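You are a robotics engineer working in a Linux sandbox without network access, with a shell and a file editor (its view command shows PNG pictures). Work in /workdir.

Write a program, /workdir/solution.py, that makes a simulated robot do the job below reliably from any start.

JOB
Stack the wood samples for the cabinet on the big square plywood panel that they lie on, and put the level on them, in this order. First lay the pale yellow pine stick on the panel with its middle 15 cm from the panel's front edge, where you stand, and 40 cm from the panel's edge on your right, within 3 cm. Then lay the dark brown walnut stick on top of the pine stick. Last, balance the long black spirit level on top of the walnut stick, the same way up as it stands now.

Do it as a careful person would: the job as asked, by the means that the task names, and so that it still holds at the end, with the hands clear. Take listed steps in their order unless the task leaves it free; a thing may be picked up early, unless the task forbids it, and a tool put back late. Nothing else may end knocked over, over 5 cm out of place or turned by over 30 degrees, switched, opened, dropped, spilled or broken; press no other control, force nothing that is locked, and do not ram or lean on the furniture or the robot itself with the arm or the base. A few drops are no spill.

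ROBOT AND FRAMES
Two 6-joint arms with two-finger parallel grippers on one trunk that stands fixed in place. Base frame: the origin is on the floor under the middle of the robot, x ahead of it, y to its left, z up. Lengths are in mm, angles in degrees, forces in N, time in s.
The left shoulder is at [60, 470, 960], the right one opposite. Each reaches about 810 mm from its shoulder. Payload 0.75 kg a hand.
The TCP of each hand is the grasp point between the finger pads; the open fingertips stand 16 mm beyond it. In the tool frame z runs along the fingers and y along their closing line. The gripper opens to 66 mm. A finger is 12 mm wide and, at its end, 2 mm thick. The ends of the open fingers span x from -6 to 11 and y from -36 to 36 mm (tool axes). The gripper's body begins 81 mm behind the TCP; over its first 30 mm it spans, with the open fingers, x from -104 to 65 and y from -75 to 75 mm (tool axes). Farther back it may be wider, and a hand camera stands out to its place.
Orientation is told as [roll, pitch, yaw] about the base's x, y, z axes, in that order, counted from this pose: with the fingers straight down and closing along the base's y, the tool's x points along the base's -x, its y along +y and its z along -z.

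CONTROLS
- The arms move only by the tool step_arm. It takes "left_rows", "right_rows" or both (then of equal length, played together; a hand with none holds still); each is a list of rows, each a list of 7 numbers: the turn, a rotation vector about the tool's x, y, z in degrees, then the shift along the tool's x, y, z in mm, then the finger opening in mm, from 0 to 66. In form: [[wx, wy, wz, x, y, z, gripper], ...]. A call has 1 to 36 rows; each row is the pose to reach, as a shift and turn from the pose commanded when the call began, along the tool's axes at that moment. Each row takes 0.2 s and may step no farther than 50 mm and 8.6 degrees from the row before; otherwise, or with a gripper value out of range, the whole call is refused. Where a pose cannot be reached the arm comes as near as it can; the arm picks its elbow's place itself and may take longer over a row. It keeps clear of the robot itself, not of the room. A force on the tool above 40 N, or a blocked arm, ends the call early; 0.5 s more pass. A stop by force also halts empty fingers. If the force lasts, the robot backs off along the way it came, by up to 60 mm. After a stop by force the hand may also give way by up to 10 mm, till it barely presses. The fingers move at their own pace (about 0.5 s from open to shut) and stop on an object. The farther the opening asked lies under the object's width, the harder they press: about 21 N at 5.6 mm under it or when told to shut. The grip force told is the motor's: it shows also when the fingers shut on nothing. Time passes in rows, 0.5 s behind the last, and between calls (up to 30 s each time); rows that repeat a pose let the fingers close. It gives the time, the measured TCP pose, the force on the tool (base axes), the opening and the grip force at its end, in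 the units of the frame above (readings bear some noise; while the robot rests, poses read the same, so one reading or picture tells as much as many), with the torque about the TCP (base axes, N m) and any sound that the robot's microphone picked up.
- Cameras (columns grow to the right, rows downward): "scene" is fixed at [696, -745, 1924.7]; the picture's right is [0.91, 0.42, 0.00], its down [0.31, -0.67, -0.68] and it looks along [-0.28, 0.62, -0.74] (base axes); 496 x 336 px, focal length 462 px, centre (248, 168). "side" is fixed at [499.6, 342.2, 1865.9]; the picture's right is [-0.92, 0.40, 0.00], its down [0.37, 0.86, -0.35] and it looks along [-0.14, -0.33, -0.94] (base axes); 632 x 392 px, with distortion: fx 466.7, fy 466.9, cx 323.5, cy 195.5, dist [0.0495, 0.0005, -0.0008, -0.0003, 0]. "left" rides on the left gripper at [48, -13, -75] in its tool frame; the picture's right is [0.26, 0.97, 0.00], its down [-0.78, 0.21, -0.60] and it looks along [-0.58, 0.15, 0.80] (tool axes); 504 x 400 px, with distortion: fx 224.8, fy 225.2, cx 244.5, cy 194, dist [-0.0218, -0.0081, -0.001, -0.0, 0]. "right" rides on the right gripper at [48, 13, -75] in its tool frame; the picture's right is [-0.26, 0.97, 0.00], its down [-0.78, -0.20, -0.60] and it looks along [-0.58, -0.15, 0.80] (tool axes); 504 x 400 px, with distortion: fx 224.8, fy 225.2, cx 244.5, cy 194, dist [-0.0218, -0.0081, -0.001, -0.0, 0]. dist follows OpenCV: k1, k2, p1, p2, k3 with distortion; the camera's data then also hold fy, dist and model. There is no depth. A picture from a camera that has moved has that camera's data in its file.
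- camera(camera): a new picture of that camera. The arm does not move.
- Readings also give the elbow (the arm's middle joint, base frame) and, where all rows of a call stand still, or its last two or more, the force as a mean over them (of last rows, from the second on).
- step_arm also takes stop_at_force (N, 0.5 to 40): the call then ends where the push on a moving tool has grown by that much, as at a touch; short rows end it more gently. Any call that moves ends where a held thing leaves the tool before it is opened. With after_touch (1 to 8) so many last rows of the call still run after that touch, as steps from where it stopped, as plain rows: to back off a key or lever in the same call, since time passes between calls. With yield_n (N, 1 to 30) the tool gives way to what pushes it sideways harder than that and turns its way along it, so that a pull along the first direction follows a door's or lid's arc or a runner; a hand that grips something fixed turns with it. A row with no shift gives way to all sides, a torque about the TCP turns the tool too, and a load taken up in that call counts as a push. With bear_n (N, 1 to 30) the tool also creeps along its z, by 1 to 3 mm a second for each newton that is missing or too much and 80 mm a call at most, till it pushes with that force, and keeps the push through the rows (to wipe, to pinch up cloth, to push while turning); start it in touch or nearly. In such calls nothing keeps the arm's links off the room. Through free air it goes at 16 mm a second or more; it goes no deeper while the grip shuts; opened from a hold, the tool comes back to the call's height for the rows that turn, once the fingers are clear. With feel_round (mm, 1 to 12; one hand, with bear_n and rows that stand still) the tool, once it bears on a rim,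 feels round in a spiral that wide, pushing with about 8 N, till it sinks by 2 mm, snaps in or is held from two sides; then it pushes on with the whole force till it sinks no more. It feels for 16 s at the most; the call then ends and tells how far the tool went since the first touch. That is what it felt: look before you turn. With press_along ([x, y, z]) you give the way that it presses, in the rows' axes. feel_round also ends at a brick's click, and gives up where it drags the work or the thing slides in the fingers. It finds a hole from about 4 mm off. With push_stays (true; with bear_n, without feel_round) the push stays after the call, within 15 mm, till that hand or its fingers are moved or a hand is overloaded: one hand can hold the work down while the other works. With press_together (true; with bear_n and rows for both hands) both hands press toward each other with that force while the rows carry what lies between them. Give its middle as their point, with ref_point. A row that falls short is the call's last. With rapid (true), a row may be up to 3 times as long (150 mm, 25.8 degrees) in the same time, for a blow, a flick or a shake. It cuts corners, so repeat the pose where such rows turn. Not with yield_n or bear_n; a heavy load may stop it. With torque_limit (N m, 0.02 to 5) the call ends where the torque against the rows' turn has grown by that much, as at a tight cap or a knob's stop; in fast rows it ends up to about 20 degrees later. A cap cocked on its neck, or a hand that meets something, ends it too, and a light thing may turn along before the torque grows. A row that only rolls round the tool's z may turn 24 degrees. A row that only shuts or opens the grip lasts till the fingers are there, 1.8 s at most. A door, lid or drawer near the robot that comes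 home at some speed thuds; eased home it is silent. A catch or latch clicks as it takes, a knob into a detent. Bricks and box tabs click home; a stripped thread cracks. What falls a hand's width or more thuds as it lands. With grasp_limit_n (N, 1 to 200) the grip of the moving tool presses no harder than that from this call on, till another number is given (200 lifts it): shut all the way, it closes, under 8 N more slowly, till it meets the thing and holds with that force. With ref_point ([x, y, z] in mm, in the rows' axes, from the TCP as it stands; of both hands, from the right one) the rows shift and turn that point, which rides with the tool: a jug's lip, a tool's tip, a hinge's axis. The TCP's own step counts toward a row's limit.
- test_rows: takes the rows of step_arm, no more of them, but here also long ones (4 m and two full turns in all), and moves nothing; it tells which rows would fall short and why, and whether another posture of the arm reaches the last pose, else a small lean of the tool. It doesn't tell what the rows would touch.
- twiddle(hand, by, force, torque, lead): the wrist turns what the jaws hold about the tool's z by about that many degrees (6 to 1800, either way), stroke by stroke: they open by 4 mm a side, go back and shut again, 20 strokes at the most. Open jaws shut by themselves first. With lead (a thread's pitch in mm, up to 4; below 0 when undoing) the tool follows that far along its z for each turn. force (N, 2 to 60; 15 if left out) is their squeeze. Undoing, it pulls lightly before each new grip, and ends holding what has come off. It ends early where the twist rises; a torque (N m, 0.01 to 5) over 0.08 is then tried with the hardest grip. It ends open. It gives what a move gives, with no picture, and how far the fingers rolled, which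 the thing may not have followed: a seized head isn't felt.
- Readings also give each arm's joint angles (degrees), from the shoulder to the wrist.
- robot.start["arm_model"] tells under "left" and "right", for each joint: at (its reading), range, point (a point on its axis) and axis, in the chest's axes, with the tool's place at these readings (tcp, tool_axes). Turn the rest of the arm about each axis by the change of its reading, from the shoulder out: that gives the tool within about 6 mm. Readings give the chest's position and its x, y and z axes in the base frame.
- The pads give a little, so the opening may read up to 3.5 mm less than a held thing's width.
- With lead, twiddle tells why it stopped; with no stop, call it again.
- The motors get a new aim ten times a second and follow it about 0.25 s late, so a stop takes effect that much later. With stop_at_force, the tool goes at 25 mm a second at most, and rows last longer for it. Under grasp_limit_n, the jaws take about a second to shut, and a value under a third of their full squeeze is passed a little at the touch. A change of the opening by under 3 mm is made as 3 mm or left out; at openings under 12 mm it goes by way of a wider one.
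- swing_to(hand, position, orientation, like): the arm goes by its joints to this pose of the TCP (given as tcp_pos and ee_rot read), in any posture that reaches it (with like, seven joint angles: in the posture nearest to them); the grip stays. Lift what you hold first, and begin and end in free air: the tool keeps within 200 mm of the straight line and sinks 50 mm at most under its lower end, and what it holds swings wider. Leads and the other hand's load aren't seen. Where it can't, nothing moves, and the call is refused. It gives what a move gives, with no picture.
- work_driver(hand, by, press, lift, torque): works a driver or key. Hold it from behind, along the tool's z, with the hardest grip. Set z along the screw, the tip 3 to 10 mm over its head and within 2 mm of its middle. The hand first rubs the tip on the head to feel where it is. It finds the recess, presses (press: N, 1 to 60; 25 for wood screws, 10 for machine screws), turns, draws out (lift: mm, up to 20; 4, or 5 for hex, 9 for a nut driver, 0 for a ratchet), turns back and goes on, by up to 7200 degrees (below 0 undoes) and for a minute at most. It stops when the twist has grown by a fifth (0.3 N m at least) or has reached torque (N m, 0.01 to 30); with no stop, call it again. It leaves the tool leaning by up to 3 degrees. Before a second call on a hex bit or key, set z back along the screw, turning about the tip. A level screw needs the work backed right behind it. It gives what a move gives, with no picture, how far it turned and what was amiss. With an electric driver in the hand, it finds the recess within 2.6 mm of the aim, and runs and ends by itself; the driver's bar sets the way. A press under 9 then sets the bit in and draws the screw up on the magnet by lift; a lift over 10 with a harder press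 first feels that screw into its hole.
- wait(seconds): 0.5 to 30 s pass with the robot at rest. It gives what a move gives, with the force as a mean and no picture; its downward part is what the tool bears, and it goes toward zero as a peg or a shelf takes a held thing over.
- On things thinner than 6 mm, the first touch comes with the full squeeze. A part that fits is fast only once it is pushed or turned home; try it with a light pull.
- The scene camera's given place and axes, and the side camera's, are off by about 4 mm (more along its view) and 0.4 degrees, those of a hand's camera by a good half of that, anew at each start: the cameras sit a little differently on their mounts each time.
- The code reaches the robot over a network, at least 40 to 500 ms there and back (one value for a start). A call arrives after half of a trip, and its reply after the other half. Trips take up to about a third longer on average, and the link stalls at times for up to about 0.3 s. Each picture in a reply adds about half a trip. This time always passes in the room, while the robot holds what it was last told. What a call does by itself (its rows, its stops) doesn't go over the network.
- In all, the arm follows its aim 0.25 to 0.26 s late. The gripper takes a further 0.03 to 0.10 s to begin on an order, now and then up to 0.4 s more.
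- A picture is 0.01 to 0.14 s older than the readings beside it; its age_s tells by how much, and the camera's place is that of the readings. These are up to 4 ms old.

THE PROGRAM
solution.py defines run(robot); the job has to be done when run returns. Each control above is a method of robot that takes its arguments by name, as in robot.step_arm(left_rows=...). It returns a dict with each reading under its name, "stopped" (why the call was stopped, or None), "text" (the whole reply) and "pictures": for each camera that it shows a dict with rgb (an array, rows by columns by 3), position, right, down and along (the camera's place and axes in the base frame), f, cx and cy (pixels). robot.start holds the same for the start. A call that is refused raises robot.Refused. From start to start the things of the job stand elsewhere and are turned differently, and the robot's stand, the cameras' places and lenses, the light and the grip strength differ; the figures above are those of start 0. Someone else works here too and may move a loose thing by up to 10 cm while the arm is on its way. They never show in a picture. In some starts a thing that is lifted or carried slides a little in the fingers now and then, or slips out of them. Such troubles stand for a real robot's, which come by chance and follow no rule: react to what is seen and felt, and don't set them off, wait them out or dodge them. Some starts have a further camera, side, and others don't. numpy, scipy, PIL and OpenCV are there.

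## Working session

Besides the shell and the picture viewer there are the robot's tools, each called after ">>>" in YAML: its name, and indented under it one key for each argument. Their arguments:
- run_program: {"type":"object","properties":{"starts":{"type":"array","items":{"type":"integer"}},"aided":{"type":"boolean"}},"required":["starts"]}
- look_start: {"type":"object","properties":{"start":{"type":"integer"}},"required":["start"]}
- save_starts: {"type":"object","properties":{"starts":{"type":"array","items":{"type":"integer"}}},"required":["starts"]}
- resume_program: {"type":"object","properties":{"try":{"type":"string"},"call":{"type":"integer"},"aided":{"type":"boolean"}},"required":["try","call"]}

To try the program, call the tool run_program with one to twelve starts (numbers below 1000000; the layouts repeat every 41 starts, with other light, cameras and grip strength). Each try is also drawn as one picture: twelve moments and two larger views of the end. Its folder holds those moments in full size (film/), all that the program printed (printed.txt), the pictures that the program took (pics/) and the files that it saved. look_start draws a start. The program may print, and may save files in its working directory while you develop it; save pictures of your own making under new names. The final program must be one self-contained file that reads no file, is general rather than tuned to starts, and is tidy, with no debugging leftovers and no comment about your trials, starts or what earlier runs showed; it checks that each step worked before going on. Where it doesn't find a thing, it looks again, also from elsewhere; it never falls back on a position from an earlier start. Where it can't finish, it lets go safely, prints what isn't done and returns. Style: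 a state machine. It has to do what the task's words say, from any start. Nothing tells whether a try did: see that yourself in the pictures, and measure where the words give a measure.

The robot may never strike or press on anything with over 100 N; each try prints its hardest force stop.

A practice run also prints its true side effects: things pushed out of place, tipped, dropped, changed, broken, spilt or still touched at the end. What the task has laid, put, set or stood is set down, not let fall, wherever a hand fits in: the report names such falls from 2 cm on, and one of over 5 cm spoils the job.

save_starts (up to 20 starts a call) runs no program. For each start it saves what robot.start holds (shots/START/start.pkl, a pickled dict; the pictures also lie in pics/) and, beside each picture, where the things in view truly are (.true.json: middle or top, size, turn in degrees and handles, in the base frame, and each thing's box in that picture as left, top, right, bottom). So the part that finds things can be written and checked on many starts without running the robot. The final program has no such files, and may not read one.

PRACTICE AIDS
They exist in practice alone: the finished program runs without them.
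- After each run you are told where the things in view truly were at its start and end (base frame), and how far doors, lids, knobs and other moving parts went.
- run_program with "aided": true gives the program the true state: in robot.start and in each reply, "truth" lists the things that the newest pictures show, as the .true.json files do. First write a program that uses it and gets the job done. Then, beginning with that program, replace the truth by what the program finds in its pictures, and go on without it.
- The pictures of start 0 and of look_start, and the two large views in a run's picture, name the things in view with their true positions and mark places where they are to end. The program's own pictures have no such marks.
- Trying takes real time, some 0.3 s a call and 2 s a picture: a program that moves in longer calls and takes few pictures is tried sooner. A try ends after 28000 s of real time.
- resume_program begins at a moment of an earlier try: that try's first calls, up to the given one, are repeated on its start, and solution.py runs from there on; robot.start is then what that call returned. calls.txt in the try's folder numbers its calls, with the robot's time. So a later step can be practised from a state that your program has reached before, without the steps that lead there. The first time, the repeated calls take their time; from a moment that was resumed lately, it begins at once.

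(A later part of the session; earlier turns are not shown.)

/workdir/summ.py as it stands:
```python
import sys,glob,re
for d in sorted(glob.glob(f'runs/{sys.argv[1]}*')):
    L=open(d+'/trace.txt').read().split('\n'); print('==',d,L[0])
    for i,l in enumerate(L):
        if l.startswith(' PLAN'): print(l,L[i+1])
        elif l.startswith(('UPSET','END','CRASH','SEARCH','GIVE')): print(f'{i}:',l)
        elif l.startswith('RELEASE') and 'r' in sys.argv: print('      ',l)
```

>>> run_program:
  starts: [88,89,90,91,92,93,94,95,96,97,98,99]
  aided: true

```text
start 88: the program ran to its end; ended at 334 s after 249 calls; force stops 0; side effects: none; picture: runs/025_start88/film.png
truly, at the start (base frame, mm): pine offcut middle [529.0, 195.0, 955.0], turned -90.0 degrees; square plywood panel middle [1114.0, 339.0, 926.0], turned -89.0 degrees; walnut offcut middle [490.0, -250.0, 947.0], turned 164.0 degrees; spirit level middle [553.0, 23.0, 955.0], turned -169.0 degrees
truly, at the end (base frame, mm): pine offcut middle [502.0, -32.0, 955.0], turned 120.0 degrees; square plywood panel middle [1114.0, 339.0, 926.0], turned -89.0 degrees; walnut offcut middle [501.0, -34.0, 993.0], turned -150.0 degrees; spirit level middle [499.0, -29.0, 1031.0], turned -150.0 degrees

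start 89: the program ran to its end; ended at 389 s after 249 calls; force stops 0; side effects: none; picture: runs/025_start89/film.png
truly, at the start (base frame, mm): pine offcut middle [447.0, 77.0, 955.0], turned -90.0 degrees; square plywood panel middle [1114.0, 239.0, 926.0], turned -89.0 degrees; walnut offcut middle [497.0, -191.0, 947.0], turned -165.0 degrees; spirit level middle [665.0, -146.0, 955.0], turned -92.0 degrees; tape measure middle [550.0, 230.0, 965.0], turned -90.0 degrees
truly, at the end (base frame, mm): pine offcut middle [497.0, -133.0, 955.0], turned 130.0 degrees; square plywood panel middle [1114.0, 239.0, 926.0], turned -89.0 degrees; walnut offcut middle [497.0, -135.0, 993.0], turned -141.0 degrees; spirit level middle [499.0, -136.0, 1031.0], turned -140.0 degrees

start 90: the program ran to its end; ended at 436 s after 301 calls; force stops 2, the hardest at 40 N; side effects: none; picture: runs/025_start90/film.png
truly, at the start (base frame, mm): pine offcut middle [495.0, 142.0, 955.0], turned -90.0 degrees; square plywood panel middle [1114.0, 439.0, 926.0], turned -89.0 degrees; walnut offcut middle [461.0, -108.0, 947.0], turned -32.0 degrees; spirit level middle [687.0, 176.0, 955.0], turned 77.0 degrees; tape measure middle [550.0, 430.0, 965.0], turned -90.0 degrees
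truly, at the end (base frame, mm): pine offcut middle [505.0, 65.0, 955.0], turned -130.0 degrees; square plywood panel middle [1114.0, 439.0, 926.0], turned -89.0 degrees; walnut offcut middle [507.0, 63.0, 993.0], turned -39.0 degrees; spirit level middle [509.0, 67.0, 1031.0], turned 141.0 degrees; tape measure middle [550.0, 430.0, 965.0], turned -90.0 degrees

start 91: the program ran to its end; ended at 262 s after 187 calls; force stops 0; side effects: none; picture: runs/025_start91/film.png
truly, at the start (base frame, mm): pine offcut middle [365.0, 150.0, 955.0], turned -90.0 degrees; square plywood panel middle [1014.0, 339.0, 926.0], turned -89.0 degrees; walnut offcut middle [389.0, -164.0, 947.0], turned -37.0 degrees; spirit level middle [540.0, -2.0, 955.0], turned 90.0 degrees; tape measure middle [450.0, 330.0, 965.0], turned -90.0 degrees
truly, at the end (base frame, mm): pine offcut middle [405.0, -33.0, 955.0], turned 179.0 degrees; square plywood panel middle [1014.0, 339.0, 926.0], turned -89.0 degrees; walnut offcut middle [405.0, -34.0, 993.0], turned -92.0 degrees; spirit level middle [406.0, -34.0, 1031.0], turned 87.0 degrees; tape measure middle [450.0, 330.0, 965.0], turned -90.0 degrees

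start 92: the program ran to its end; ended at 208 s after 147 calls; force stops 0; side effects: none; picture: runs/025_start92/film.png
truly, at the start (base frame, mm): pine offcut middle [371.0, 258.0, 955.0], turned -90.0 degrees; square plywood panel middle [1014.0, 339.0, 926.0], turned -89.0 degrees; walnut offcut middle [343.0, -215.0, 947.0], turned 54.0 degrees; spirit level middle [576.0, 7.0, 955.0], turned 101.0 degrees; tape measure middle [450.0, 330.0, 965.0], turned -90.0 degrees
truly, at the end (base frame, mm): pine offcut middle [404.0, -32.0, 955.0], turned -160.0 degrees; square plywood panel middle [1014.0, 339.0, 926.0], turned -89.0 degrees; walnut offcut middle [403.0, -32.0, 993.0], turned 111.0 degrees; spirit level middle [405.0, -31.0, 1031.0], turned 112.0 degrees; tape measure middle [450.0, 330.0, 965.0], turned -90.0 degrees

start 93: the program ran to its end; ended at 282 s after 211 calls; force stops 0; side effects: none; picture: runs/025_start93/film.png
truly, at the start (base frame, mm): pine offcut middle [339.0, 157.0, 955.0], turned -90.0 degrees; square plywood panel middle [1014.0, 339.0, 926.0], turned -89.0 degrees; walnut offcut middle [408.0, -144.0, 947.0], turned 74.0 degrees; spirit level middle [595.0, -36.0, 955.0], turned 94.0 degrees; tape measure middle [450.0, 330.0, 965.0], turned -90.0 degrees
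truly, at the end (base frame, mm): pine offcut middle [402.0, -20.0, 955.0], turned 180.0 degrees; square plywood panel middle [1014.0, 339.0, 926.0], turned -89.0 degrees; walnut offcut middle [403.0, -20.0, 993.0], turned 90.0 degrees; spirit level middle [402.0, -21.0, 1031.0], turned 90.0 degrees; tape measure middle [450.0, 330.0, 965.0], turned -90.0 degrees

start 94: the program ran to its end; ended at 434 s after 229 calls; force stops 0; side effects: none; picture: runs/025_start94/film.png
truly, at the start (base frame, mm): pine offcut middle [377.0, 141.0, 955.0], turned -90.0 degrees; square plywood panel middle [1064.0, 389.0, 926.0], turned -89.0 degrees; walnut offcut middle [486.0, -173.0, 947.0], turned 64.0 degrees; spirit level middle [650.0, -44.0, 955.0], turned -107.0 degrees; tape measure middle [500.0, 380.0, 965.0], turned -90.0 degrees
truly, at the end (base frame, mm): pine offcut middle [453.0, 19.0, 955.0], turned 170.0 degrees; square plywood panel middle [1064.0, 389.0, 926.0], turned -89.0 degrees; walnut offcut middle [454.0, 22.0, 993.0], turned 80.0 degrees; spirit level middle [454.0, 24.0, 1031.0], turned -100.0 degrees; tape measure middle [500.0, 380.0, 965.0], turned -90.0 degrees

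start 95: the program ran to its end; ended at 337 s after 242 calls; force stops 0; side effects: none; picture: runs/025_start95/film.png
truly, at the start (base frame, mm): pine offcut middle [517.0, 104.0, 955.0], turned -90.0 degrees; square plywood panel middle [1064.0, 389.0, 926.0], turned -89.0 degrees; walnut offcut middle [533.0, -104.0, 947.0], turned 143.0 degrees; spirit level middle [487.0, 38.0, 955.0], turned 5.0 degrees; tape measure middle [500.0, 380.0, 965.0], turned -90.0 degrees
truly, at the end (base frame, mm): pine offcut middle [456.0, 9.0, 955.0], turned -141.0 degrees; square plywood panel middle [1064.0, 389.0, 926.0], turned -89.0 degrees; walnut offcut middle [458.0, 9.0, 993.0], turned 129.0 degrees; spirit level middle [457.0, 5.0, 1031.0], turned -52.0 degrees; tape measure middle [500.0, 380.0, 965.0], turned -90.0 degrees

start 96: the program ran to its end; ended at 299 s after 229 calls; force stops 0; side effects: none; picture: runs/025_start96/film.png
truly, at the start (base frame, mm): pine offcut middle [356.0, 131.0, 955.0], turned -90.0 degrees; square plywood panel middle [1014.0, 339.0, 926.0], turned -89.0 degrees; walnut offcut middle [463.0, -145.0, 947.0], turned 103.0 degrees; spirit level middle [582.0, -12.0, 955.0], turned -79.0 degrees; tape measure middle [450.0, 330.0, 965.0], turned -90.0 degrees
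truly, at the end (base frame, mm): pine offcut middle [404.0, -31.0, 955.0], turned 171.0 degrees; square plywood panel middle [1014.0, 339.0, 926.0], turned -89.0 degrees; walnut offcut middle [405.0, -31.0, 993.0], turned 81.0 degrees; spirit level middle [405.0, -30.0, 1031.0], turned -99.0 degrees; tape measure middle [450.0, 330.0, 965.0], turned -90.0 degrees

start 97: the program ran to its end; ended at 378 s after 257 calls; force stops 0; side effects: none; picture: runs/025_start97/film.png
truly, at the start (base frame, mm): pine offcut middle [502.0, 102.0, 955.0], turned -90.0 degrees; square plywood panel middle [1114.0, 239.0, 926.0], turned -89.0 degrees; walnut offcut middle [594.0, -257.0, 947.0], turned 93.0 degrees; spirit level middle [532.0, -190.0, 955.0], turned 87.0 degrees
truly, at the end (base frame, mm): pine offcut middle [506.0, -137.0, 955.0], turned 138.0 degrees; square plywood panel middle [1114.0, 239.0, 926.0], turned -89.0 degrees; walnut offcut middle [507.0, -138.0, 993.0], turned 47.0 degrees; spirit level middle [505.0, -129.0, 1031.0], turned 47.0 degrees

start 98: the program ran to its end; ended at 760 s after 243 calls; force stops 0; side effects: none; picture: runs/025_start98/film.png
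truly, at the start (base frame, mm): pine offcut middle [574.0, 220.0, 955.0], turned -90.0 degrees; square plywood panel middle [1114.0, 339.0, 926.0], turned -89.0 degrees; walnut offcut middle [490.0, -233.0, 947.0], turned 6.0 degrees; spirit level middle [576.0, -25.0, 955.0], turned 145.0 degrees
truly, at the end (base frame, mm): pine offcut middle [501.0, -28.0, 955.0], turned 149.0 degrees; square plywood panel middle [1114.0, 339.0, 926.0], turned -89.0 degrees; walnut offcut middle [505.0, -30.0, 993.0], turned 59.0 degrees; spirit level middle [538.0, 148.0, 955.0], turned 150.0 degrees
Not done: the level does not rest on the walnut stick. The last trouble was that no way was found to bring the things to the stack.

start 99: the program ran to its end; ended at 259 s after 182 calls; force stops 0; side effects: none; picture: runs/025_start99/film.png
truly, at the start (base frame, mm): pine offcut middle [390.0, 37.0, 955.0], turned -90.0 degrees; square plywood panel middle [1064.0, 289.0, 926.0], turned -89.0 degrees; walnut offcut middle [538.0, -193.0, 947.0], turned 80.0 degrees; spirit level middle [649.0, -155.0, 955.0], turned 94.0 degrees; tape measure middle [500.0, 280.0, 965.0], turned -90.0 degrees
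truly, at the end (base frame, mm): pine offcut middle [457.0, -81.0, 955.0], turned -49.0 degrees; square plywood panel middle [1064.0, 289.0, 926.0], turned -89.0 degrees; walnut offcut middle [457.0, -81.0, 993.0], turned 41.0 degrees; spirit level middle [455.0, -80.0, 1031.0], turned 40.0 degrees
```

```bash
cd /workdir; python summ.py 025 | cut -c1-170; grep -c "TEST shift" runs/025*/trace.txt
```

```text
== runs/025_start88 cameras ['scene']
6: SEARCH 
 PLAN 5.8s     walnut R lift s0 p0 r0 o62/62 (484,-248,-15)->(500,-300,-14) z42 c1.0
 PLAN 1.6s     level R drag s-206 p18 r0 o54/54 (549,24,10)->(535,-150,14) z0 c1.1
 PLAN 1.7s     pine L drag s-55 p18 r0 o66/66 (525,195,1)->(395,0,-90) z0 c1.2
 PLAN 1.1s     pine R lift s0 p34 r0 o66/66 (401,-1,89)->(499,-29,29) z42 c1.5
 PLAN 0.8s     walnut R lift s0 p34 r0 o62/62 (500,-300,-14)->(497,-31,29) z88 c1.6
 PLAN 1.0s     level R lift s-36 p34 r0 o54/54 (534,-140,16)->(495,-32,29) z118 c2.0
257: UPSET the level was not where it had been
 PLAN 0.6s     level R lift s-36 p34 r0 o54/54 (534,-140,16)->(495,-32,30) z118 c2.2
284: UPSET the right arm stopped: stopped in row 10 (right hand): the held thing left the tool; the commanded pose is now the measured one
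 PLAN 0.8s     level R lift s-36 p34 r0 o54/54 (531,-140,15)->(496,-32,29) z118 c2.3
339: END moves 8 upsets 2
== runs/025_start89 cameras ['scene']
7: SEARCH 
 PLAN 2.9s     pine L drag s-55 p18 r0 o66/66 (448,65,0)->(395,-50,-75) z0 c1.2
25: UPSET the pine was not where it had been
 PLAN 8.1s     pine L drag s-36 p24 r0 o66/66 (448,65,0)->(395,-50,-75) z0 c1.3
 PLAN 1.6s     level R drag s-206 p34 r-14 o66/54 (667,-158,88)->(570,-350,45) z0 c1.8
102: UPSET the level is not in the fingers
 PLAN 3.0s     level R drag s-206 p0 r-28 o66/54 (667,-158,88)->(570,-350,45) z0 c1.8
 PLAN 1.2s     walnut R drag s-36 p0 r0 o62/62 (498,-203,15)->(465,-250,14) z0 c0.9
168: UPSET the walnut was not where it had been
 PLAN 1.5s     walnut R drag s-72 p0 r0 o62/62 (498,-203,15)->(465,-250,14) z0 c0.9
 PLAN 0.7s     pine R lift s0 p24 r0 o66/66 (399,-45,104)->(506,-142,40) z42 c1.4
 PLAN 0.6s     walnut R lift s-36 p12 r0 o62/62 (462,-250,15)->(501,-143,39) z88 c1.3
 PLAN 0.7s     level R lift s0 p24 r0 o54/54 (567,-346,45)->(498,-146,39) z118 c1.3
356: END moves 9 upsets 3
== runs/025_start90 cameras ['scene']
7: SEARCH 
 PLAN 1.5s     pine L lift s0 p24 r0 o66/66 (491,141,0)->(500,65,-40) z42 c1.4
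56: UPSET the pine was not where it had been
 PLAN 1.8s     pine L lift s-18 p24 r0 o66/66 (490,136,7)->(500,65,-40) z42 c1.4
102: UPSET the pine was not where it had been
 PLAN 2.2s     pine L lift s0 p34 r0 o66/66 (490,136,7)->(500,65,-40) z42 c1.4
127: UPSET the pine was not where it had been
 PLAN 1.7s     pine L lift s-36 p24 r0 o66/66 (490,136,7)->(500,65,-40) z42 c1.5
 PLAN 1.1s     walnut R drag s-72 p0 r-14 o66/62 (455,-110,147)->(395,-50,105) z0 c1.3
 PLAN 0.8s     walnut L lift s0 p34 r0 o62/62 (392,-47,-74)->(501,64,-39) z87 c1.5
 PLAN 0.7s     level L drag s-206 p0 r41 o66/54 (684,176,-103)->(605,100,-59) z0 c2.7
 PLAN 0.6s     level L lift s-36 p34 r0 o54/54 (605,97,-59)->(502,63,-39) z118 c1.8
401: END moves 8 upsets 3
== runs/025_start91 cameras ['scene']
8: SEARCH 
 PLAN 1.5s     pine L lift s0 p34 r0 o66/66 (362,145,0)->(403,-34,-90) z42 c1.7
 PLAN 1.1s     walnut R lift s-18 p24 r0 o62/62 (387,-167,143)->(403,-37,89) z87 c1.4
 PLAN 1.1s     level R drag s-206 p18 r0 o54/54 (537,-6,89)->(500,-150,90) z0 c1.1
146: UPSET the level was not where it had been
 PLAN 1.6s     level R drag s-206 p0 r-14 o66/54 (537,-6,89)->(500,-150,90) z0 c1.2
 PLAN 0.8s     level R lift s0 p34 r0 o54/54 (500,-150,89)->(403,-37,88) z118 c1.4
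244: END moves 5 upsets 1
== runs/025_start92 cameras ['scene']
7: SEARCH 
 PLAN 1.5s     pine L lift s-18 p24 r0 o66/66 (358,266,0)->(394,-27,-70) z42 c1.5
 PLAN 1.0s     walnut R lift s0 p24 r0 o62/62 (333,-211,54)->(394,-26,110) z87 c1.6
 PLAN 1.0s     level L drag s-206 p18 r0 o54/54 (565,13,-78)->(570,200,-75) z0 c1.1
 PLAN 1.0s     level L lift s-18 p34 r0 o54/54 (573,203,-74)->(392,-26,-68) z118 c1.6
195: END moves 4 upsets 0
== runs/025_start93 cameras ['scene']
8: SEARCH 
 PLAN 1.5s     walnut R drag s0 p0 r0 o62/62 (409,-146,74)->(465,-250,75) z0 c0.9
25: UPSET the walnut was not where it had been
 PLAN 2.0s     walnut R drag s-18 p0 r0 o62/62 (409,-146,74)->(465,-250,75) z0 c0.9
 PLAN 1.2s     pine L lift s0 p34 r0 o66/66 (338,156,0)->(405,-32,-90) z42 c1.7
83: UPSET the pine was not where it had been
 PLAN 1.6s     pine L lift s-18 p34 r0 o66/66 (338,156,0)->(405,-33,-90) z42 c1.7
 PLAN 1.3s     walnut R lift s0 p24 r0 o62/62 (466,-253,74)->(403,-22,90) z88 c1.4
 PLAN 1.0s     level R drag s-206 p18 r-14 o66/54 (596,-36,94)->(500,-150,90) z0 c1.4
 PLAN 0.6s     level R lift s0 p34 r0 o54/54 (500,-164,89)->(402,-20,90) z118 c1.5
293: END moves 7 upsets 2
== runs/025_start94 cameras ['scene']
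8: SEARCH 
 PLAN 1.6s     pine L lift s0 p34 r0 o66/66 (369,136,0)->(448,15,-100) z42 c1.8
34: UPSET the pine was not where it had been
42: UPSET the pine was not where it had been
 PLAN 2.5s     pine L lift s-18 p34 r0 o66/66 (458,127,0)->(448,15,-100) z42 c1.8
74: UPSET the pine was not where it had been
 PLAN 2.7s     pine L lift s-36 p24 r0 o66/66 (458,127,0)->(448,15,-100) z42 c1.8
 PLAN 1.0s     walnut R lift s-18 p34 r0 o62/62 (480,-176,64)->(447,15,80) z88 c1.6
155: UPSET the walnut was not where it had been
 PLAN 1.5s     walnut R lift s-36 p34 r0 o62/62 (480,-176,64)->(447,15,80) z88 c1.6
 PLAN 6.9s     level R drag s-206 p18 r-14 o66/54 (643,-46,73)->(535,-100,75) z0 c1.2
 PLAN 0.6s     level R lift s-36 p34 r0 o54/54 (527,-99,75)->(447,17,80) z118 c1.8
259: UPSET the right arm stopped: stopped in row 8 (right hand): the held thing left the tool; the commanded pose is now the measured one
 PLAN 0.8s     level R lift s-36 p34 r0 o54/54 (526,-102,76)->(447,17,80) z118 c1.9
321: END moves 8 upsets 5
== runs/025_start95 cameras ['scene']
7: SEARCH 
 PLAN 5.4s     level L lift s-18 p34 r0 o54/54 (490,30,4)->(500,200,29) z87 c2.3
24: UPSET the level was not where it had been
 PLAN 10.8s     level L lift s-36 p34 r0 o54/54 (490,31,4)->(500,200,29) z87 c2.4
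 PLAN 1.2s     walnut R drag s18 p0 r-14 o66/62 (534,-113,142)->(360,-100,105) z0 c1.4
 PLAN 1.0s     pine L lift s0 p34 r0 o66/66 (518,97,0)->(455,7,-50) z42 c1.5
 PLAN 0.6s     walnut L lift s-18 p34 r0 o62/62 (341,-100,-76)->(456,1,-50) z88 c1.5
 PLAN 0.8s     level L lift s0 p34 r0 o54/54 (503,199,29)->(458,1,-51) z118 c1.8
316: END moves 6 upsets 1
== runs/025_start96 cameras ['scene']
8: SEARCH 
 PLAN 1.5s     walnut R drag s-72 p0 r0 o62/62 (464,-139,102)->(465,-250,105) z0 c1.0
25: UPSET the walnut was not where it had been
 PLAN 2.0s     walnut R drag s-51 p0 r0 o62/62 (464,-140,102)->(465,-250,105) z0 c1.0
50: UPSET the walnut was not where it had been
 PLAN 2.0s     walnut R drag s-36 p12 r0 o62/62 (464,-139,102)->(465,-250,105) z0 c1.0
74: UPSET the walnut was not where it had been
 PLAN 2.0s     walnut R drag s-18 p12 r0 o62/62 (464,-139,102)->(465,-250,105) z0 c1.0
 PLAN 1.3s     pine L lift s0 p34 r0 o66/66 (358,138,0)->(406,-25,-100) z42 c1.8
 PLAN 0.8s     walnut R lift s0 p24 r0 o62/62 (464,-254,104)->(406,-25,80) z88 c1.4
 PLAN 0.8s     level L drag s-206 p34 r0 o54/54 (584,-7,-79)->(500,-100,-90) z0 c1.2
 PLAN 1.4s     level R lift s0 p34 r0 o54/54 (501,-106,89)->(406,-25,80) z118 c1.5
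322: END moves 8 upsets 3
== runs/025_start97 cameras ['scene']
6: SEARCH 
 PLAN 2.6s     level R drag s-206 p0 r0 o54/54 (537,-200,87)->(430,-350,105) z0 c1.0
 PLAN 1.4s     walnut R drag s-72 p0 r-14 o66/62 (601,-266,93)->(535,-350,105) z0 c1.2
 PLAN 1.3s     pine L drag s-55 p18 r0 o66/66 (505,95,0)->(395,50,-90) z0 c1.2
 PLAN 1.0s     pine R lift s-18 p34 r0 o66/66 (400,49,89)->(509,-141,50) z42 c1.7
144: UPSET the pine was not where it had been
 PLAN 1.2s     pine R lift s0 p34 r0 o66/66 (400,49,89)->(509,-142,50) z42 c1.7
 PLAN 0.9s     walnut R lift s0 p24 r0 o62/62 (535,-352,104)->(510,-144,48) z88 c1.4
220: UPSET the walnut was not where it had been
 PLAN 1.0s     walnut R lift s-18 p24 r0 o62/62 (535,-352,104)->(510,-144,48) z88 c1.5
243: UPSET the walnut was not where it had been
 PLAN 0.9s     walnut R lift s-18 p12 r0 o62/62 (535,-352,104)->(510,-144,48) z88 c1.5
 PLAN 1.0s     level R lift s0 p24 r0 o54/54 (435,-353,103)->(511,-143,48) z118 c1.5
355: END moves 9 upsets 3
== runs/025_start98 cameras ['scene']
7: SEARCH 
 PLAN 34.2s     pine L lift s0 p34 r0 o66/66 (572,219,0)->(395,-50,-75) z87 c1.8
 PLAN 21.4s     level L drag s-206 p18 r0 o54/54 (573,-26,-35)->(535,150,-30) z0 c1.0
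84: UPSET the level was not where it had been
 PLAN 30.3s     level L drag s-206 p0 r0 o54/54 (573,-26,-35)->(535,150,-30) z0 c1.5
108: UPSET the level was not where it had been
 PLAN 13.5s     level L drag s-206 p18 r0 o54/54 (573,-26,-35)->(535,150,-30) z0 c1.2
133: UPSET the level was not where it had been
 PLAN 15.1s     level L drag s-206 p34 r0 o54/54 (573,-26,-35)->(535,150,-30) z0 c1.2
 PLAN 7.7s     pine R lift s0 p34 r0 o66/66 (394,-53,105)->(500,-32,59) z42 c1.5
 PLAN 4.5s     walnut R lift s0 p34 r0 o62/62 (485,-235,6)->(497,-28,58) z86 c1.6
 PLAN 88.4s     
295: SEARCH 
 PLAN 88.2s     
302: SEARCH 
 PLAN 103.7s     
309: SEARCH 
 PLAN 87.2s     
316: SEARCH 
 PLAN 80.7s     
323: SEARCH 
 PLAN 108.3s     
330: SEARCH 
 PLAN 90.4s     
337: SEARCH 
 PLAN 108.6s     
344: SEARCH 
 PLAN 73.8s     
351: SEARCH 
 PLAN 87.0s     
358: SEARCH 
 PLAN 94.6s     
365: SEARCH 
366: GIVE_UP 
367: END moves 7 upsets 3
== runs/025_start99 cameras ['scene']
6: SEARCH 
 PLAN 1.3s     pine R lift s-18 p34 r0 o66/66 (395,32,0)->(462,-86,40) z42 c1.8
 PLAN 0.8s     walnut R lift s0 p24 r0 o62/62 (544,-198,80)->(463,-85,40) z88 c1.3
 PLAN 0.9s     level R drag s-206 p0 r-28 o66/54 (655,-160,94)->(570,-300,75) z0 c1.8
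129: UPSET the level was not where it had been
 PLAN 1.8s     level R drag s-206 p18 r-28 o66/54 (655,-159,94)->(570,-300,75) z0 c1.8
 PLAN 0.7s     level R lift s-18 p24 r0 o54/54 (569,-298,74)->(463,-84,40) z118 c1.4
185: UPSET the level was not where it had been
 PLAN 0.7s     level R lift s0 p24 r0 o54/54 (569,-298,74)->(463,-84,40) z118 c1.4
245: END moves 6 upsets 2
runs/025_start88/trace.txt:1
runs/025_start89/trace.txt:3
runs/025_start90/trace.txt:3
runs/025_start91/trace.txt:2
runs/025_start92/trace.txt:0
runs/025_start93/trace.txt:3
runs/025_start94/trace.txt:3
runs/025_start95/trace.txt:2
runs/025_start96/trace.txt:3
runs/025_start97/trace.txt:3
runs/025_start98/trace.txt:3
runs/025_start99/trace.txt:2
```

```bash
cd /workdir && grep -n -A8 " PLAN" runs/025_start98/trace.txt | grep -v "#\|LOOK\|APPROACH" | cut -c1-200 | head -64; grep "SURVEY\[" runs/025_start98/trace.txt | cut -c1-240 | sed -n '8,12p'; cat t8.py
```

```text
13: PLAN 34.2s
14-    pine L lift s0 p34 r0 o66/66 (572,219,0)->(395,-50,-75) z87 c1.8
15-    level L drag s-206 p18 r0 o54/54 (573,-26,-35)->(535,150,-30) z0 c1.0
16-    pine R lift s0 p34 r0 o66/66 (395,-50,104)->(502,-32,59) z42 c1.5
17-    walnut R lift s-18 p34 r0 o62/62 (485,-235,6)->(502,-32,59) z87 c1.6
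18-    level L lift s0 p24 r0 o54/54 (535,150,-30)->(395,50,-90) z117 c1.6
19-    level R lift s-18 p34 r0 o54/54 (395,50,89)->(502,-32,59) z118 c2.2
--
73: PLAN 21.4s
74-    level L drag s-206 p18 r0 o54/54 (573,-26,-35)->(535,150,-30) z0 c1.0
75-    pine R lift s0 p34 r0 o66/66 (394,-53,105)->(502,-32,59) z42 c1.5
76-    walnut R lift s-18 p34 r0 o62/62 (485,-235,6)->(502,-32,59) z87 c1.6
77-    level L lift s0 p24 r0 o54/54 (535,150,-30)->(395,50,-90) z117 c1.6
78-    level R lift s-18 p34 r0 o54/54 (395,50,89)->(502,-32,59) z118 c2.2
80-TEST shift level 20
--
97: PLAN 30.3s
98-    level L drag s-206 p0 r0 o54/54 (573,-26,-35)->(535,150,-30) z0 c1.5
99-    pine R lift s0 p34 r0 o66/66 (394,-53,105)->(501,-32,59) z42 c1.5
100-    walnut R lift s-18 p34 r0 o62/62 (485,-235,6)->(501,-32,59) z87 c1.6
101-    level L lift s0 p24 r0 o54/54 (535,150,-30)->(395,50,-90) z117 c1.6
102-    level R lift s-18 p34 r0 o54/54 (395,50,89)->(501,-32,59) z117 c2.2
104-TEST shift level 93
--
122: PLAN 13.5s
123-    level L drag s-206 p18 r0 o54/54 (573,-26,-35)->(535,150,-30) z0 c1.2
124-    pine R lift s0 p34 r0 o66/66 (394,-53,105)->(501,-32,59) z42 c1.5
125-    walnut R lift s-18 p34 r0 o62/62 (485,-235,6)->(501,-32,59) z87 c1.6
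126-    level L lift s0 p24 r0 o54/54 (535,150,-30)->(395,50,-90) z117 c1.6
127-    level R lift s-18 p34 r0 o54/54 (395,50,89)->(501,-32,59) z117 c2.2
129-TEST shift level 84
--
146: PLAN 15.1s
147-    level L drag s-206 p34 r0 o54/54 (573,-26,-35)->(535,150,-30) z0 c1.2
148-    pine R lift s0 p34 r0 o66/66 (394,-53,105)->(500,-32,59) z42 c1.5
149-    walnut R lift s0 p34 r0 o62/62 (485,-235,6)->(500,-32,59) z86 c1.6
150-    level L lift s0 p24 r0 o54/54 (535,150,-30)->(395,50,-90) z117 c1.6
151-    level R lift s-18 p34 r0 o54/54 (395,50,89)->(500,-32,59) z117 c2.2
--
182: PLAN 7.7s
183-    pine R lift s0 p34 r0 o66/66 (394,-53,105)->(500,-32,59) z42 c1.5
184-    walnut R lift s0 p34 r0 o62/62 (485,-235,6)->(500,-32,59) z86 c1.6
185-    level L lift s0 p24 r0 o54/54 (536,146,-29)->(395,50,-90) z117 c1.6
186-    level R lift s-18 p34 r0 o54/54 (395,50,89)->(500,-32,59) z117 c2.2
--
237: PLAN 4.5s
238-    walnut R lift s0 p34 r0 o62/62 (485,-235,6)->(497,-28,58) z86 c1.6
239-    level L drag s-118 p0 r0 o54/54 (536,146,-29)->(395,450,-90) z0 c1.2
240-    level L drag s-206 p34 r0 o54/54 (395,450,-90)->(395,-200,-90) z0 c1.5
241-    level R lift s-36 p34 r0 o54/54 (395,-200,89)->(497,-28,58) z117 c1.7
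--
294: PLAN 88.4s
295-    
296-SEARCH 
298- SURVEY[33] 0.6s corner True goal [500.9 -32.9] w(501,-31,992|59.0) p(497,-28,954|59.1) l(536,147,955|-30.0)  TRUTH p(501,-28,955|239.0 t0.0) w(505,-30,993|59.0 t0.0) l(538,148,955|150.0 t0.0)
300-PLAN 
301: PLAN 88.2s
302-    
303-SEARCH 
305- SURVEY[34] 0.9s corner True goal [500.9 -32.9] w(502,-30,992|59.0) p(497,-28,954|59.1) l(536,147,955|-29.9)  TRUTH p(501,-28,955|239.0 t0.0) w(505,-30,993|59.0 t0.0) l(538,148,955|150.0 t0.0)
307-PLAN 
308: PLAN 103.7s
309-    
310-SEARCH 
 SURVEY[15] 14.6s corner True goal [500.6 -32.8] w(486,-235,947|6.4) p(394,-53,955|105.2) l(574,-27,955|144.6)  TRUTH p(398,-52,955|-75.0 t0.0) w(490,-233,947|6.0 t0.0) l(576,-25,955|145.0 t0.0)
 SURVEY[16] 0.3s corner True goal [500.7 -32.8] w(486,-235,947|6.4) p(395,-53,955|105.2) l(574,-27,955|144.7)  TRUTH p(398,-52,955|-75.0 t0.0) w(490,-233,947|6.0 t0.0) l(576,-25,955|145.0 t0.0)
 SURVEY[19] 0.2s corner True goal [500.9 -32.8] w(486,-235,947|6.4) p(395,-53,955|105.2) l(536,147,955|-30.0)  TRUTH p(398,-52,955|-75.0 t0.0) w(490,-233,947|6.0 t0.0) l(538,148,955|150.0 t0.0)
 SURVEY[25] 0.4s corner True goal [500.9 -32.8] w(486,-235,947|6.4) p(498,-29,954|59.0) l(536,147,955|-30.0)  TRUTH p(501,-28,955|239.0 t0.0) w(490,-233,947|6.0 t0.0) l(538,148,955|150.0 t0.0)
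 SURVEY[32] 0.3s corner True goal [500.9 -32.9] w(501,-30,992|59.0) p(497,-28,954|59.0) l(536,147,955|-30.0)  TRUTH p(501,-28,955|239.0 t0.0) w(505,-30,993|59.0 t0.0) l(538,148,955|150.0 t0.0)
import sys,time
from t7 import *
def describe(m):
    return '%s %s %s s%d p%d r%d o%d/%d ->(%d,%d,%d) z%d c%.1f'%(m.thing.name[0],m.arm.hand[0].upper(),'RIGHT%+d'%m.vial_side if m.vial_side else 'drag' if m.dragged else 'lift',m.hold[0,3],round(np.degrees(np.arccos(-m.hold[2,2]))),round(turn_of(m.lean[:3,:3])[0]),m.opening,m.release_opening,*m.target[:2,3],yaw_of(m.target),max(0,m.travel_z-m.thing.middle[2]),m.cost)
def picture(w,moves,s):
    im=np.dstack([w.in_sight*60,footprints(w.things.values(),0)*3,w.obstacles*3.5]).astype(np.uint8)
    for i,m in enumerate(moves or []):
        c=(m.thing.at(m.target).corners()[:,:2]-GRID[0,0])/CELL
        cv2.polylines(im,[cv2.convexHull(c[:,::-1].round().astype(np.int32))],True,(255,255,0) if m.dragged else (255,255,255),1)
        p=(np.array([m.grasp(m.thing.pose)[:2,3],(m.target@m.hold)[:2,3]])-GRID[0,0])/CELL
        cv2.arrowedLine(im,tuple(p[0,::-1].astype(int)),tuple(p[1,::-1].astype(int)),(0,200,255),1)
    im=im[::-1,::-1][:,70:450].copy(); cv2.putText(im,str(s),(5,215),0,0.6,(255,255,255)); return im
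if __name__=='__main__':
    cams=sys.argv[1].split(','); ims=[]; holds={}
    for s in ([int(x) for x in sys.argv[2].split(',')] if len(sys.argv)>2 else STARTS):
        w,th=world_of(s,cams)
        if len(w.things)<3: print(s,'lost'); continue
        t0=time.time(); P=Planner(w); P.holds=holds; moves=P.plan()
        print(s,'%.1fs'%(time.time()-t0),' | '.join(describe(m) for m in moves) if moves else None,flush=True)
        ims.append(picture(w,moves,s))
    tile(ims,5,'v/a.png')
```

```bash
cd /workdir && sed -n '18,64p' runs/025_start90/trace.txt | cut -c1-260; echo; sed -n '14,50p' runs/025_start94/trace.txt | cut -c1-260
```

```text
    level L lift s-36 p34 r0 o54/54 (605,100,-59)->(500,65,-40) z118 c1.7
APPROACH 
TEST shift pine 34
   #9 t19 l n8 g66 [342.9, 361.1, 1113.3] [0.0, -11.5, -5.0] F [-10.0, 6.2, -8.0] w 66.0 0.0   
   #10 t22 l n8 g66 [475.1, 114.3, 1076.7] [0.1, -24.1, -9.3] F [-16.0, 18.0, -11.7] w 66.0 0.1   
   #11 t23 l n3 g66 [475.0, 111.3, 1029.4] [0.7, -23.4, -9.4] F [12.9, -11.6, 7.0] w 66.0 0.0   
 LOOK[2] 0.6s [] err [-20.9 -18.1  -3.8  -4.9   0.5  -7.1] sd [2.9 2.1 0.6 0.4 0.3 0.7] l(685,177,955|76.4) w(456,-110,947|147.9) p(475,114,955|-8.7)  TRUTH p(495,142,955|0.0 t0.0) w(461,-108,947|-32.0 t0.0) l(687,176,955|77.0 t0.0)
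   #14 t26 l n4 g66 [491.7, 130.9, 1018.5] [4.4, -24.7, -4.2] F [-16.6, 16.7, -7.4] w 66.0 0.1   
   #15 t27 l n3 g66 [495.9, 133.8, 1008.8] [5.5, -24.0, -3.8] F [-12.6, 11.5, -3.4] w 66.0 0.1   
 LOOK[3] 0.3s [] err [-22.2 -21.9  -2.0  -4.3   0.7  -6.8] sd [2.1 1.6 0.3 0.3 0.2 0.5] l(685,177,955|76.6) w(456,-110,947|147.9) p(475,116,955|-8.6)  TRUTH p(495,142,955|0.0 t0.0) w(461,-108,947|-32.0 t0.0) l(687,176,955|77.0 t0.0)
   #17 t29 l n2 g66 [498.2, 136.3, 1001.6] [5.3, -23.9, -3.6] F [8.0, -10.9, 5.8] w 66.0 0.1   
   #18 t30 l n2 g66 [498.5, 137.8, 998.2] [5.3, -23.5, -4.0] F [15.1, -16.9, 5.1] w 66.0 0.1   
   #19 t31 l n2 g66 [498.3, 139.2, 1000.1] [5.6, -23.6, -4.1] F [12.2, -11.5, -0.4] w 66.0 0.1   
GRASP 
   #20 t33 l n4 g66 [498.2, 138.8, 975.6] [4.6, -24.5, -3.5] F [14.0, -13.3, 0.8] w 66.0 0.0   
   #21 t34 l n5 g66 [498.1, 137.7, 966.8] [4.1, -25.1, -3.2] F [12.8, -11.4, 3.3] w 66.0 0.0   
   #22 t36 l n2 g66 [497.9, 137.8, 966.7] [4.2, -25.1, -3.5] F [0.3, 0.4, 0.6] w 66.0 0.0   
   #23 t37 l n2 g66 [497.2, 137.4, 963.0] [4.6, -24.6, -4.0] F [-8.2, 8.7, -1.1] w 66.0 0.0   
   #24 t38 l n2 g66 [497.0, 138.0, 957.2] [5.2, -23.9, -4.0] F [-14.3, 14.2, -3.6] w 66.0 0.1   
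   #25 t40 l n4 g0 [496.9, 137.6, 957.1] [5.1, -23.8, -3.9] F [-10.6, 10.5, 0.5] w 38.6 33.0   
LIFT [-51.8  22.3   0.1   0.3   0.1  31.3]
   #26 t41 l n5 g0 [495.9, 137.8, 985.9] [5.9, -22.6, -4.2] F [-7.8, 7.2, -9.6] w 38.6 32.5   
   #27 t43 l n3 g0 [496.9, 136.7, 991.8] [5.6, -22.8, -4.1] F [0.1, -1.0, -8.4] w 38.6 32.9   
   #28 t44 l n2 g0 [498.6, 137.1, 1000.9] [5.5, -23.7, -3.9] F [0.2, 0.0, -10.5] w 38.6 32.8   
 LOOK[4] 0.5s [] err [-22.3 -21.9  -2.1  -4.3   0.8  -6.8] sd [2.4 2.0 0.9 0.4 0.3 0.6] l(685,177,955|76.5) w(456,-110,947|147.9) p(478,116,998|-9.0)  TRUTH p(497,139,999|0.0 t0.0) w(461,-108,947|-32.0 t0.0) l(687,176,955|77.0 t0.0)
      off [-49.9  24.8  43.4   0.7  -0.4  31.0] in hand [-1.5 -1.4 -1.3  0.2  1.0  0.5]
CARRY [-49.9  24.8  43.4   0.7  -0.4  31.0]
   #31 t47 l n5 g0 [502.9, 120.1, 1020.7] [4.4, -24.3, -14.9] F [-13.5, 11.6, -6.5] w 38.6 32.7   
 WATCH 0.2s off [-35.1  14.4  63.1  -0.1  -2.0  19.6] in hand [-1.5 -1.4 -1.3  0.2  1.0  0.5]  TRUTH p(502,123,1019|-12.0 t1.0) w(461,-108,947|-32.0 t0.0) l(687,176,955|77.0 t0.0)
   #33 t49 l n6 g0 [514.8, 101.7, 1004.6] [4.7, -22.3, -25.7] F [-16.0, 15.4, -6.7] w 38.6 32.6   
 WATCH 0.1s off [-13.9   7.8  47.0   0.1  -0.8   8.9] in hand [-1.5 -1.4 -1.3  0.2  1.0  0.5]  TRUTH p(514,104,1003|-22.0 t1.0) w(461,-108,947|-32.0 t0.0) l(687,176,955|77.0 t0.0)
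   #35 t51 l n5 g0 [521.7, 86.0, 999.6] [4.2, -20.8, -34.6] F [-23.0, 19.8, -11.4] w 38.6 33.3   
 WATCH 0.1s off [ 1.6 -0.2 41.9 -0.1  0.0 -0.4] in hand [-1.5 -1.4 -1.3  0.2  1.0  0.5]  TRUTH p(521,89,998|-32.0 t3.0) w(461,-108,947|-32.0 t0.0) l(687,176,955|77.0 t0.0)
LINE_UP [ 1.6 -0.2 41.9 -0.1  0.0 -0.4]
 LOOK[5] 0.5s [] err [-20.3 -22.4   0.5  -4.1   0.4  -7.0] sd [3.5 3.5 2.4 0.7 0.6 0.8] l(685,177,955|76.4) w(456,-110,947|147.9) p(505,63,1000|-40.5)  TRUTH p(521,89,998|-32.0 t3.0) w(461,-108,947|-32.0 t0.0) l(687,176,955|77.0 t0.0)
      off [ 4.6  0.8 44.6  0.2 -0.2 -0.5] in hand [-2.7 -1.4 -1.4  0.3  1.1  0.4]
   #39 t54 l n4 g0 [518.9, 87.5, 957.5] [4.0, -19.5, -34.1] F [19.4, -17.6, 4.7] w 38.4 32.4   
 LOOK[6] 0.5s ['pine'] err [-20.3 -22.4   0.5  -4.1   0.4  -7.0] sd [3.5 3.5 2.4 0.7 0.6 0.8] l(685,177,955|76.4) w(456,-110,947|147.9) p(502,64,957|-40.6)  TRUTH p(517,91,956|-32.0 t1.0) w(461,-108,947|-32.0 t0.0) l(687,176,955|77.0 t0.0)
      off [ 1.6  0.3  1.7  0.0 -1.3 -0.6] in hand [-2.7 -1.4 -1.4  0.3  1.1  0.4]
UPSET the pine was not where it had been
RECOVER [ 1.6  0.3  1.7  0.0 -1.3 -0.6]
   #42 t57 l n5 g0 [518.1, 88.8, 1002.3] [4.1, -19.6, -34.1] F [-12.4, 10.8, -10.6] w 38.4 31.8   
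   #43 t59 l n6 g0 [517.1, 113.9, 988.8] [5.2, -19.9, -20.4] F [23.8, -20.8, 3.8] w 38.4 32.1   
 WATCH 0.2s off [  8.4 -49.6  33.8   1.1   1.5 -25.8] in hand [-2.7 -1.4 -1.4  0.3  1.1  0.4]  TRUTH p(515,117,987|-17.0 t2.0) w(461,-108,947|-32.0 t0.0) l(687,176,955|77.0 t0.0)
   #45 t61 l n2 g0 [516.0, 114.9, 998.8] [5.3, -19.8, -20.2] F [-0.2, 1.2, -11.3] w 38.4 32.0   
   #46 t63 l n7 g0 [512.3, 138.3, 1000.8] [4.2, -22.3, -5.8] F [21.7, -20.4, 4.3] w 38.4 32.3   
 WATCH 0.2s off [  3.7 -25.4  45.9  -0.5   0.4 -11.6] in hand [-2.7 -1.4 -1.4  0.3  1.1  0.4]  TRUTH p(510,140,999|-3.0 t2.0) w(461,-108,947|-32.0 t0.0) l(687,176,955|77.0 t0.0)

 PLAN 1.6s
    pine L lift s0 p34 r0 o66/66 (369,136,0)->(448,15,-100) z42 c1.8
    walnut R lift s-18 p34 r0 o62/62 (480,-176,64)->(448,15,80) z88 c1.6
    level R drag s-206 p18 r-14 o66/54 (643,-47,73)->(535,-100,75) z0 c1.2
    level R lift s-36 p34 r0 o54/54 (535,-100,75)->(448,15,80) z118 c1.8
APPROACH 
TEST shift pine 81
   #10 t25 l n13 g66 [288.1, 147.7, 1075.4] [1.4, -33.5, -4.0] F [-4.4, 11.1, -4.5] w 66.0 0.0   
   #11 t27 l n3 g66 [289.0, 140.8, 1045.8] [-0.8, -34.7, -2.4] F [1.1, -2.7, 7.2] w 66.0 0.0   
 LOOK[2] 0.4s [] err [-9.7 -4.1  5.4  2.0 -1.8 -4.2] sd [0.7 1.3 0.7 0.2 0.1 0.2] l(644,-46,955|73.4) w(481,-177,947|64.5) p(288,140,955|-1.0)  TRUTH p(377,141,955|0.0 t0.0) w(486,-173,947|64.0 t0.0) l(650,-44,955|-107.0 t0.0)
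   #14 t30 l n4 g66 [297.7, 142.1, 1003.0] [-2.5, -32.1, 4.0] F [0.2, -3.4, 6.9] w 66.0 0.0   
 LOOK[3] 0.3s [] err [-10.0  -4.6   4.9   1.8  -1.7  -4.4] sd [0.7 1.4 0.4 0.3 0.1 0.2] l(644,-46,955|73.6) w(481,-177,947|64.5) p(288,140,955|-0.5)  TRUTH p(377,141,955|0.0 t0.0) w(486,-173,947|64.0 t0.0) l(650,-44,955|-107.0 t0.0)
GRASP 
   #16 t33 l n5 g66 [296.7, 144.9, 968.7] [-2.3, -31.9, 5.4] F [0.2, -2.0, 7.3] w 66.0 0.0   
   #17 t35 l n4 g66 [299.1, 143.4, 956.1] [-2.1, -32.3, 5.5] F [0.3, -2.6, 7.8] w 66.0 0.1   
   #18 t37 l n4 g0 [299.5, 143.2, 955.4] [-2.3, -32.7, 5.5] F [1.8, -5.2, 8.1] w 38.4 33.2   
LIFT [ -93.6 -178.8   -0.0   -0.1   -0.2   99.9]
   #19 t39 l n5 g0 [297.7, 144.4, 982.8] [0.5, -31.6, 3.7] F [-0.7, 0.8, -10.4] w 38.4 32.6   
   #20 t41 l n3 g0 [299.1, 142.7, 998.6] [-2.0, -32.5, 5.4] F [0.3, 0.8, -11.3] w 38.4 32.0   
 LOOK[4] 0.5s ['pine'] err [-10.0  -4.6   4.9   1.8  -1.7  -4.4] sd [0.7 1.4 0.4 0.3 0.1 0.2] l(644,-46,955|73.4) w(481,-177,947|64.6) p(289,139,994|-0.9)  TRUTH p(379,138,999|1.0 t0.0) w(486,-173,947|64.0 t0.0) l(650,-44,955|-107.0 t0.0)
      off [ -93.8 -178.6   39.2   -0.6    0.4   99.1] in hand [ 1.1 -0.0 -0.7 -0.0 -0.5 -0.0]
UPSET the pine was not where it had been
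RECOVER [ -93.8 -178.6   39.2   -0.6    0.4   99.1]
   #23 t45 l n6 g0 [376.1, 144.1, 1011.1] [-3.7, -32.8, 6.7] F [-8.1, 11.8, -4.4] w 38.4 32.2   
 WATCH 0.1s off [-3.6  2.1 56.0 -1.3 -0.3  0.3] in hand [ 1.1 -0.0 -0.7  0.0 -0.5 -0.0]  TRUTH p(455,141,1011|2.0 t1.0) w(486,-173,947|64.0 t0.0) l(650,-44,955|-107.0 t0.0)
   #25 t48 l n5 g0 [383.4, 137.2, 984.3] [-3.3, -32.8, 6.0] F [0.5, -2.9, 5.4] w 38.4 32.4   
LINE_UP [ 3.1 -4.4 28.9 -1.0 -0.1 -0.2]
 LOOK[5] 0.5s ['pine'] err [-10.0  -4.6   4.9   1.8  -1.7  -4.4] sd [0.7 1.4 0.4 0.3 0.1 0.2] l(644,-46,955|73.4) w(481,-177,947|64.6) p(373,132,981|-0.1)  TRUTH p(462,133,983|1.0 t0.0) w(486,-173,947|64.0 t0.0) l(650,-44,955|-107.0 t0.0)
      off [ 4.0 -5.3 26.1 -0.5 -0.4 -0.1] in hand [ 1.1 -0.0 -0.7  0.0 -0.5  0.0]
UPSET the pine was not where it had been
RECOVER [ 4.0 -5.3 26.1 -0.5 -0.4 -0.1]
SET_DOWN [ 0.0  0.0 26.1 -0.5 -0.4 -0.0]
   #28 t52 l n3 g0 [384.2, 136.4, 977.8] [-3.2, -32.8, 6.1] F [0.5, -2.9, 5.6] w 38.4 31.8   
   #29 t53 l n3 g0 [384.2, 136.4, 973.2] [-3.2, -32.8, 6.0] F [0.6, -3.6, 6.2] w 38.4 32.1   
   #30 t55 l n3 g0 [384.7, 136.5, 969.1] [-3.1, -32.8, 6.0] F [0.5, -3.8, 5.6] w 38.4 32.5   
   #31 t57 l n3 g0 [385.0, 136.1, 965.7] [-3.2, -32.9, 6.0] F [0.6, -2.4, 6.0] w 38.4 32.3   
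   #32 t58 l n3 g0 [384.5, 137.1, 961.0] [-3.3, -32.9, 6.2] F [1.0, -2.8, 5.4] w 38.4 33.2   
```

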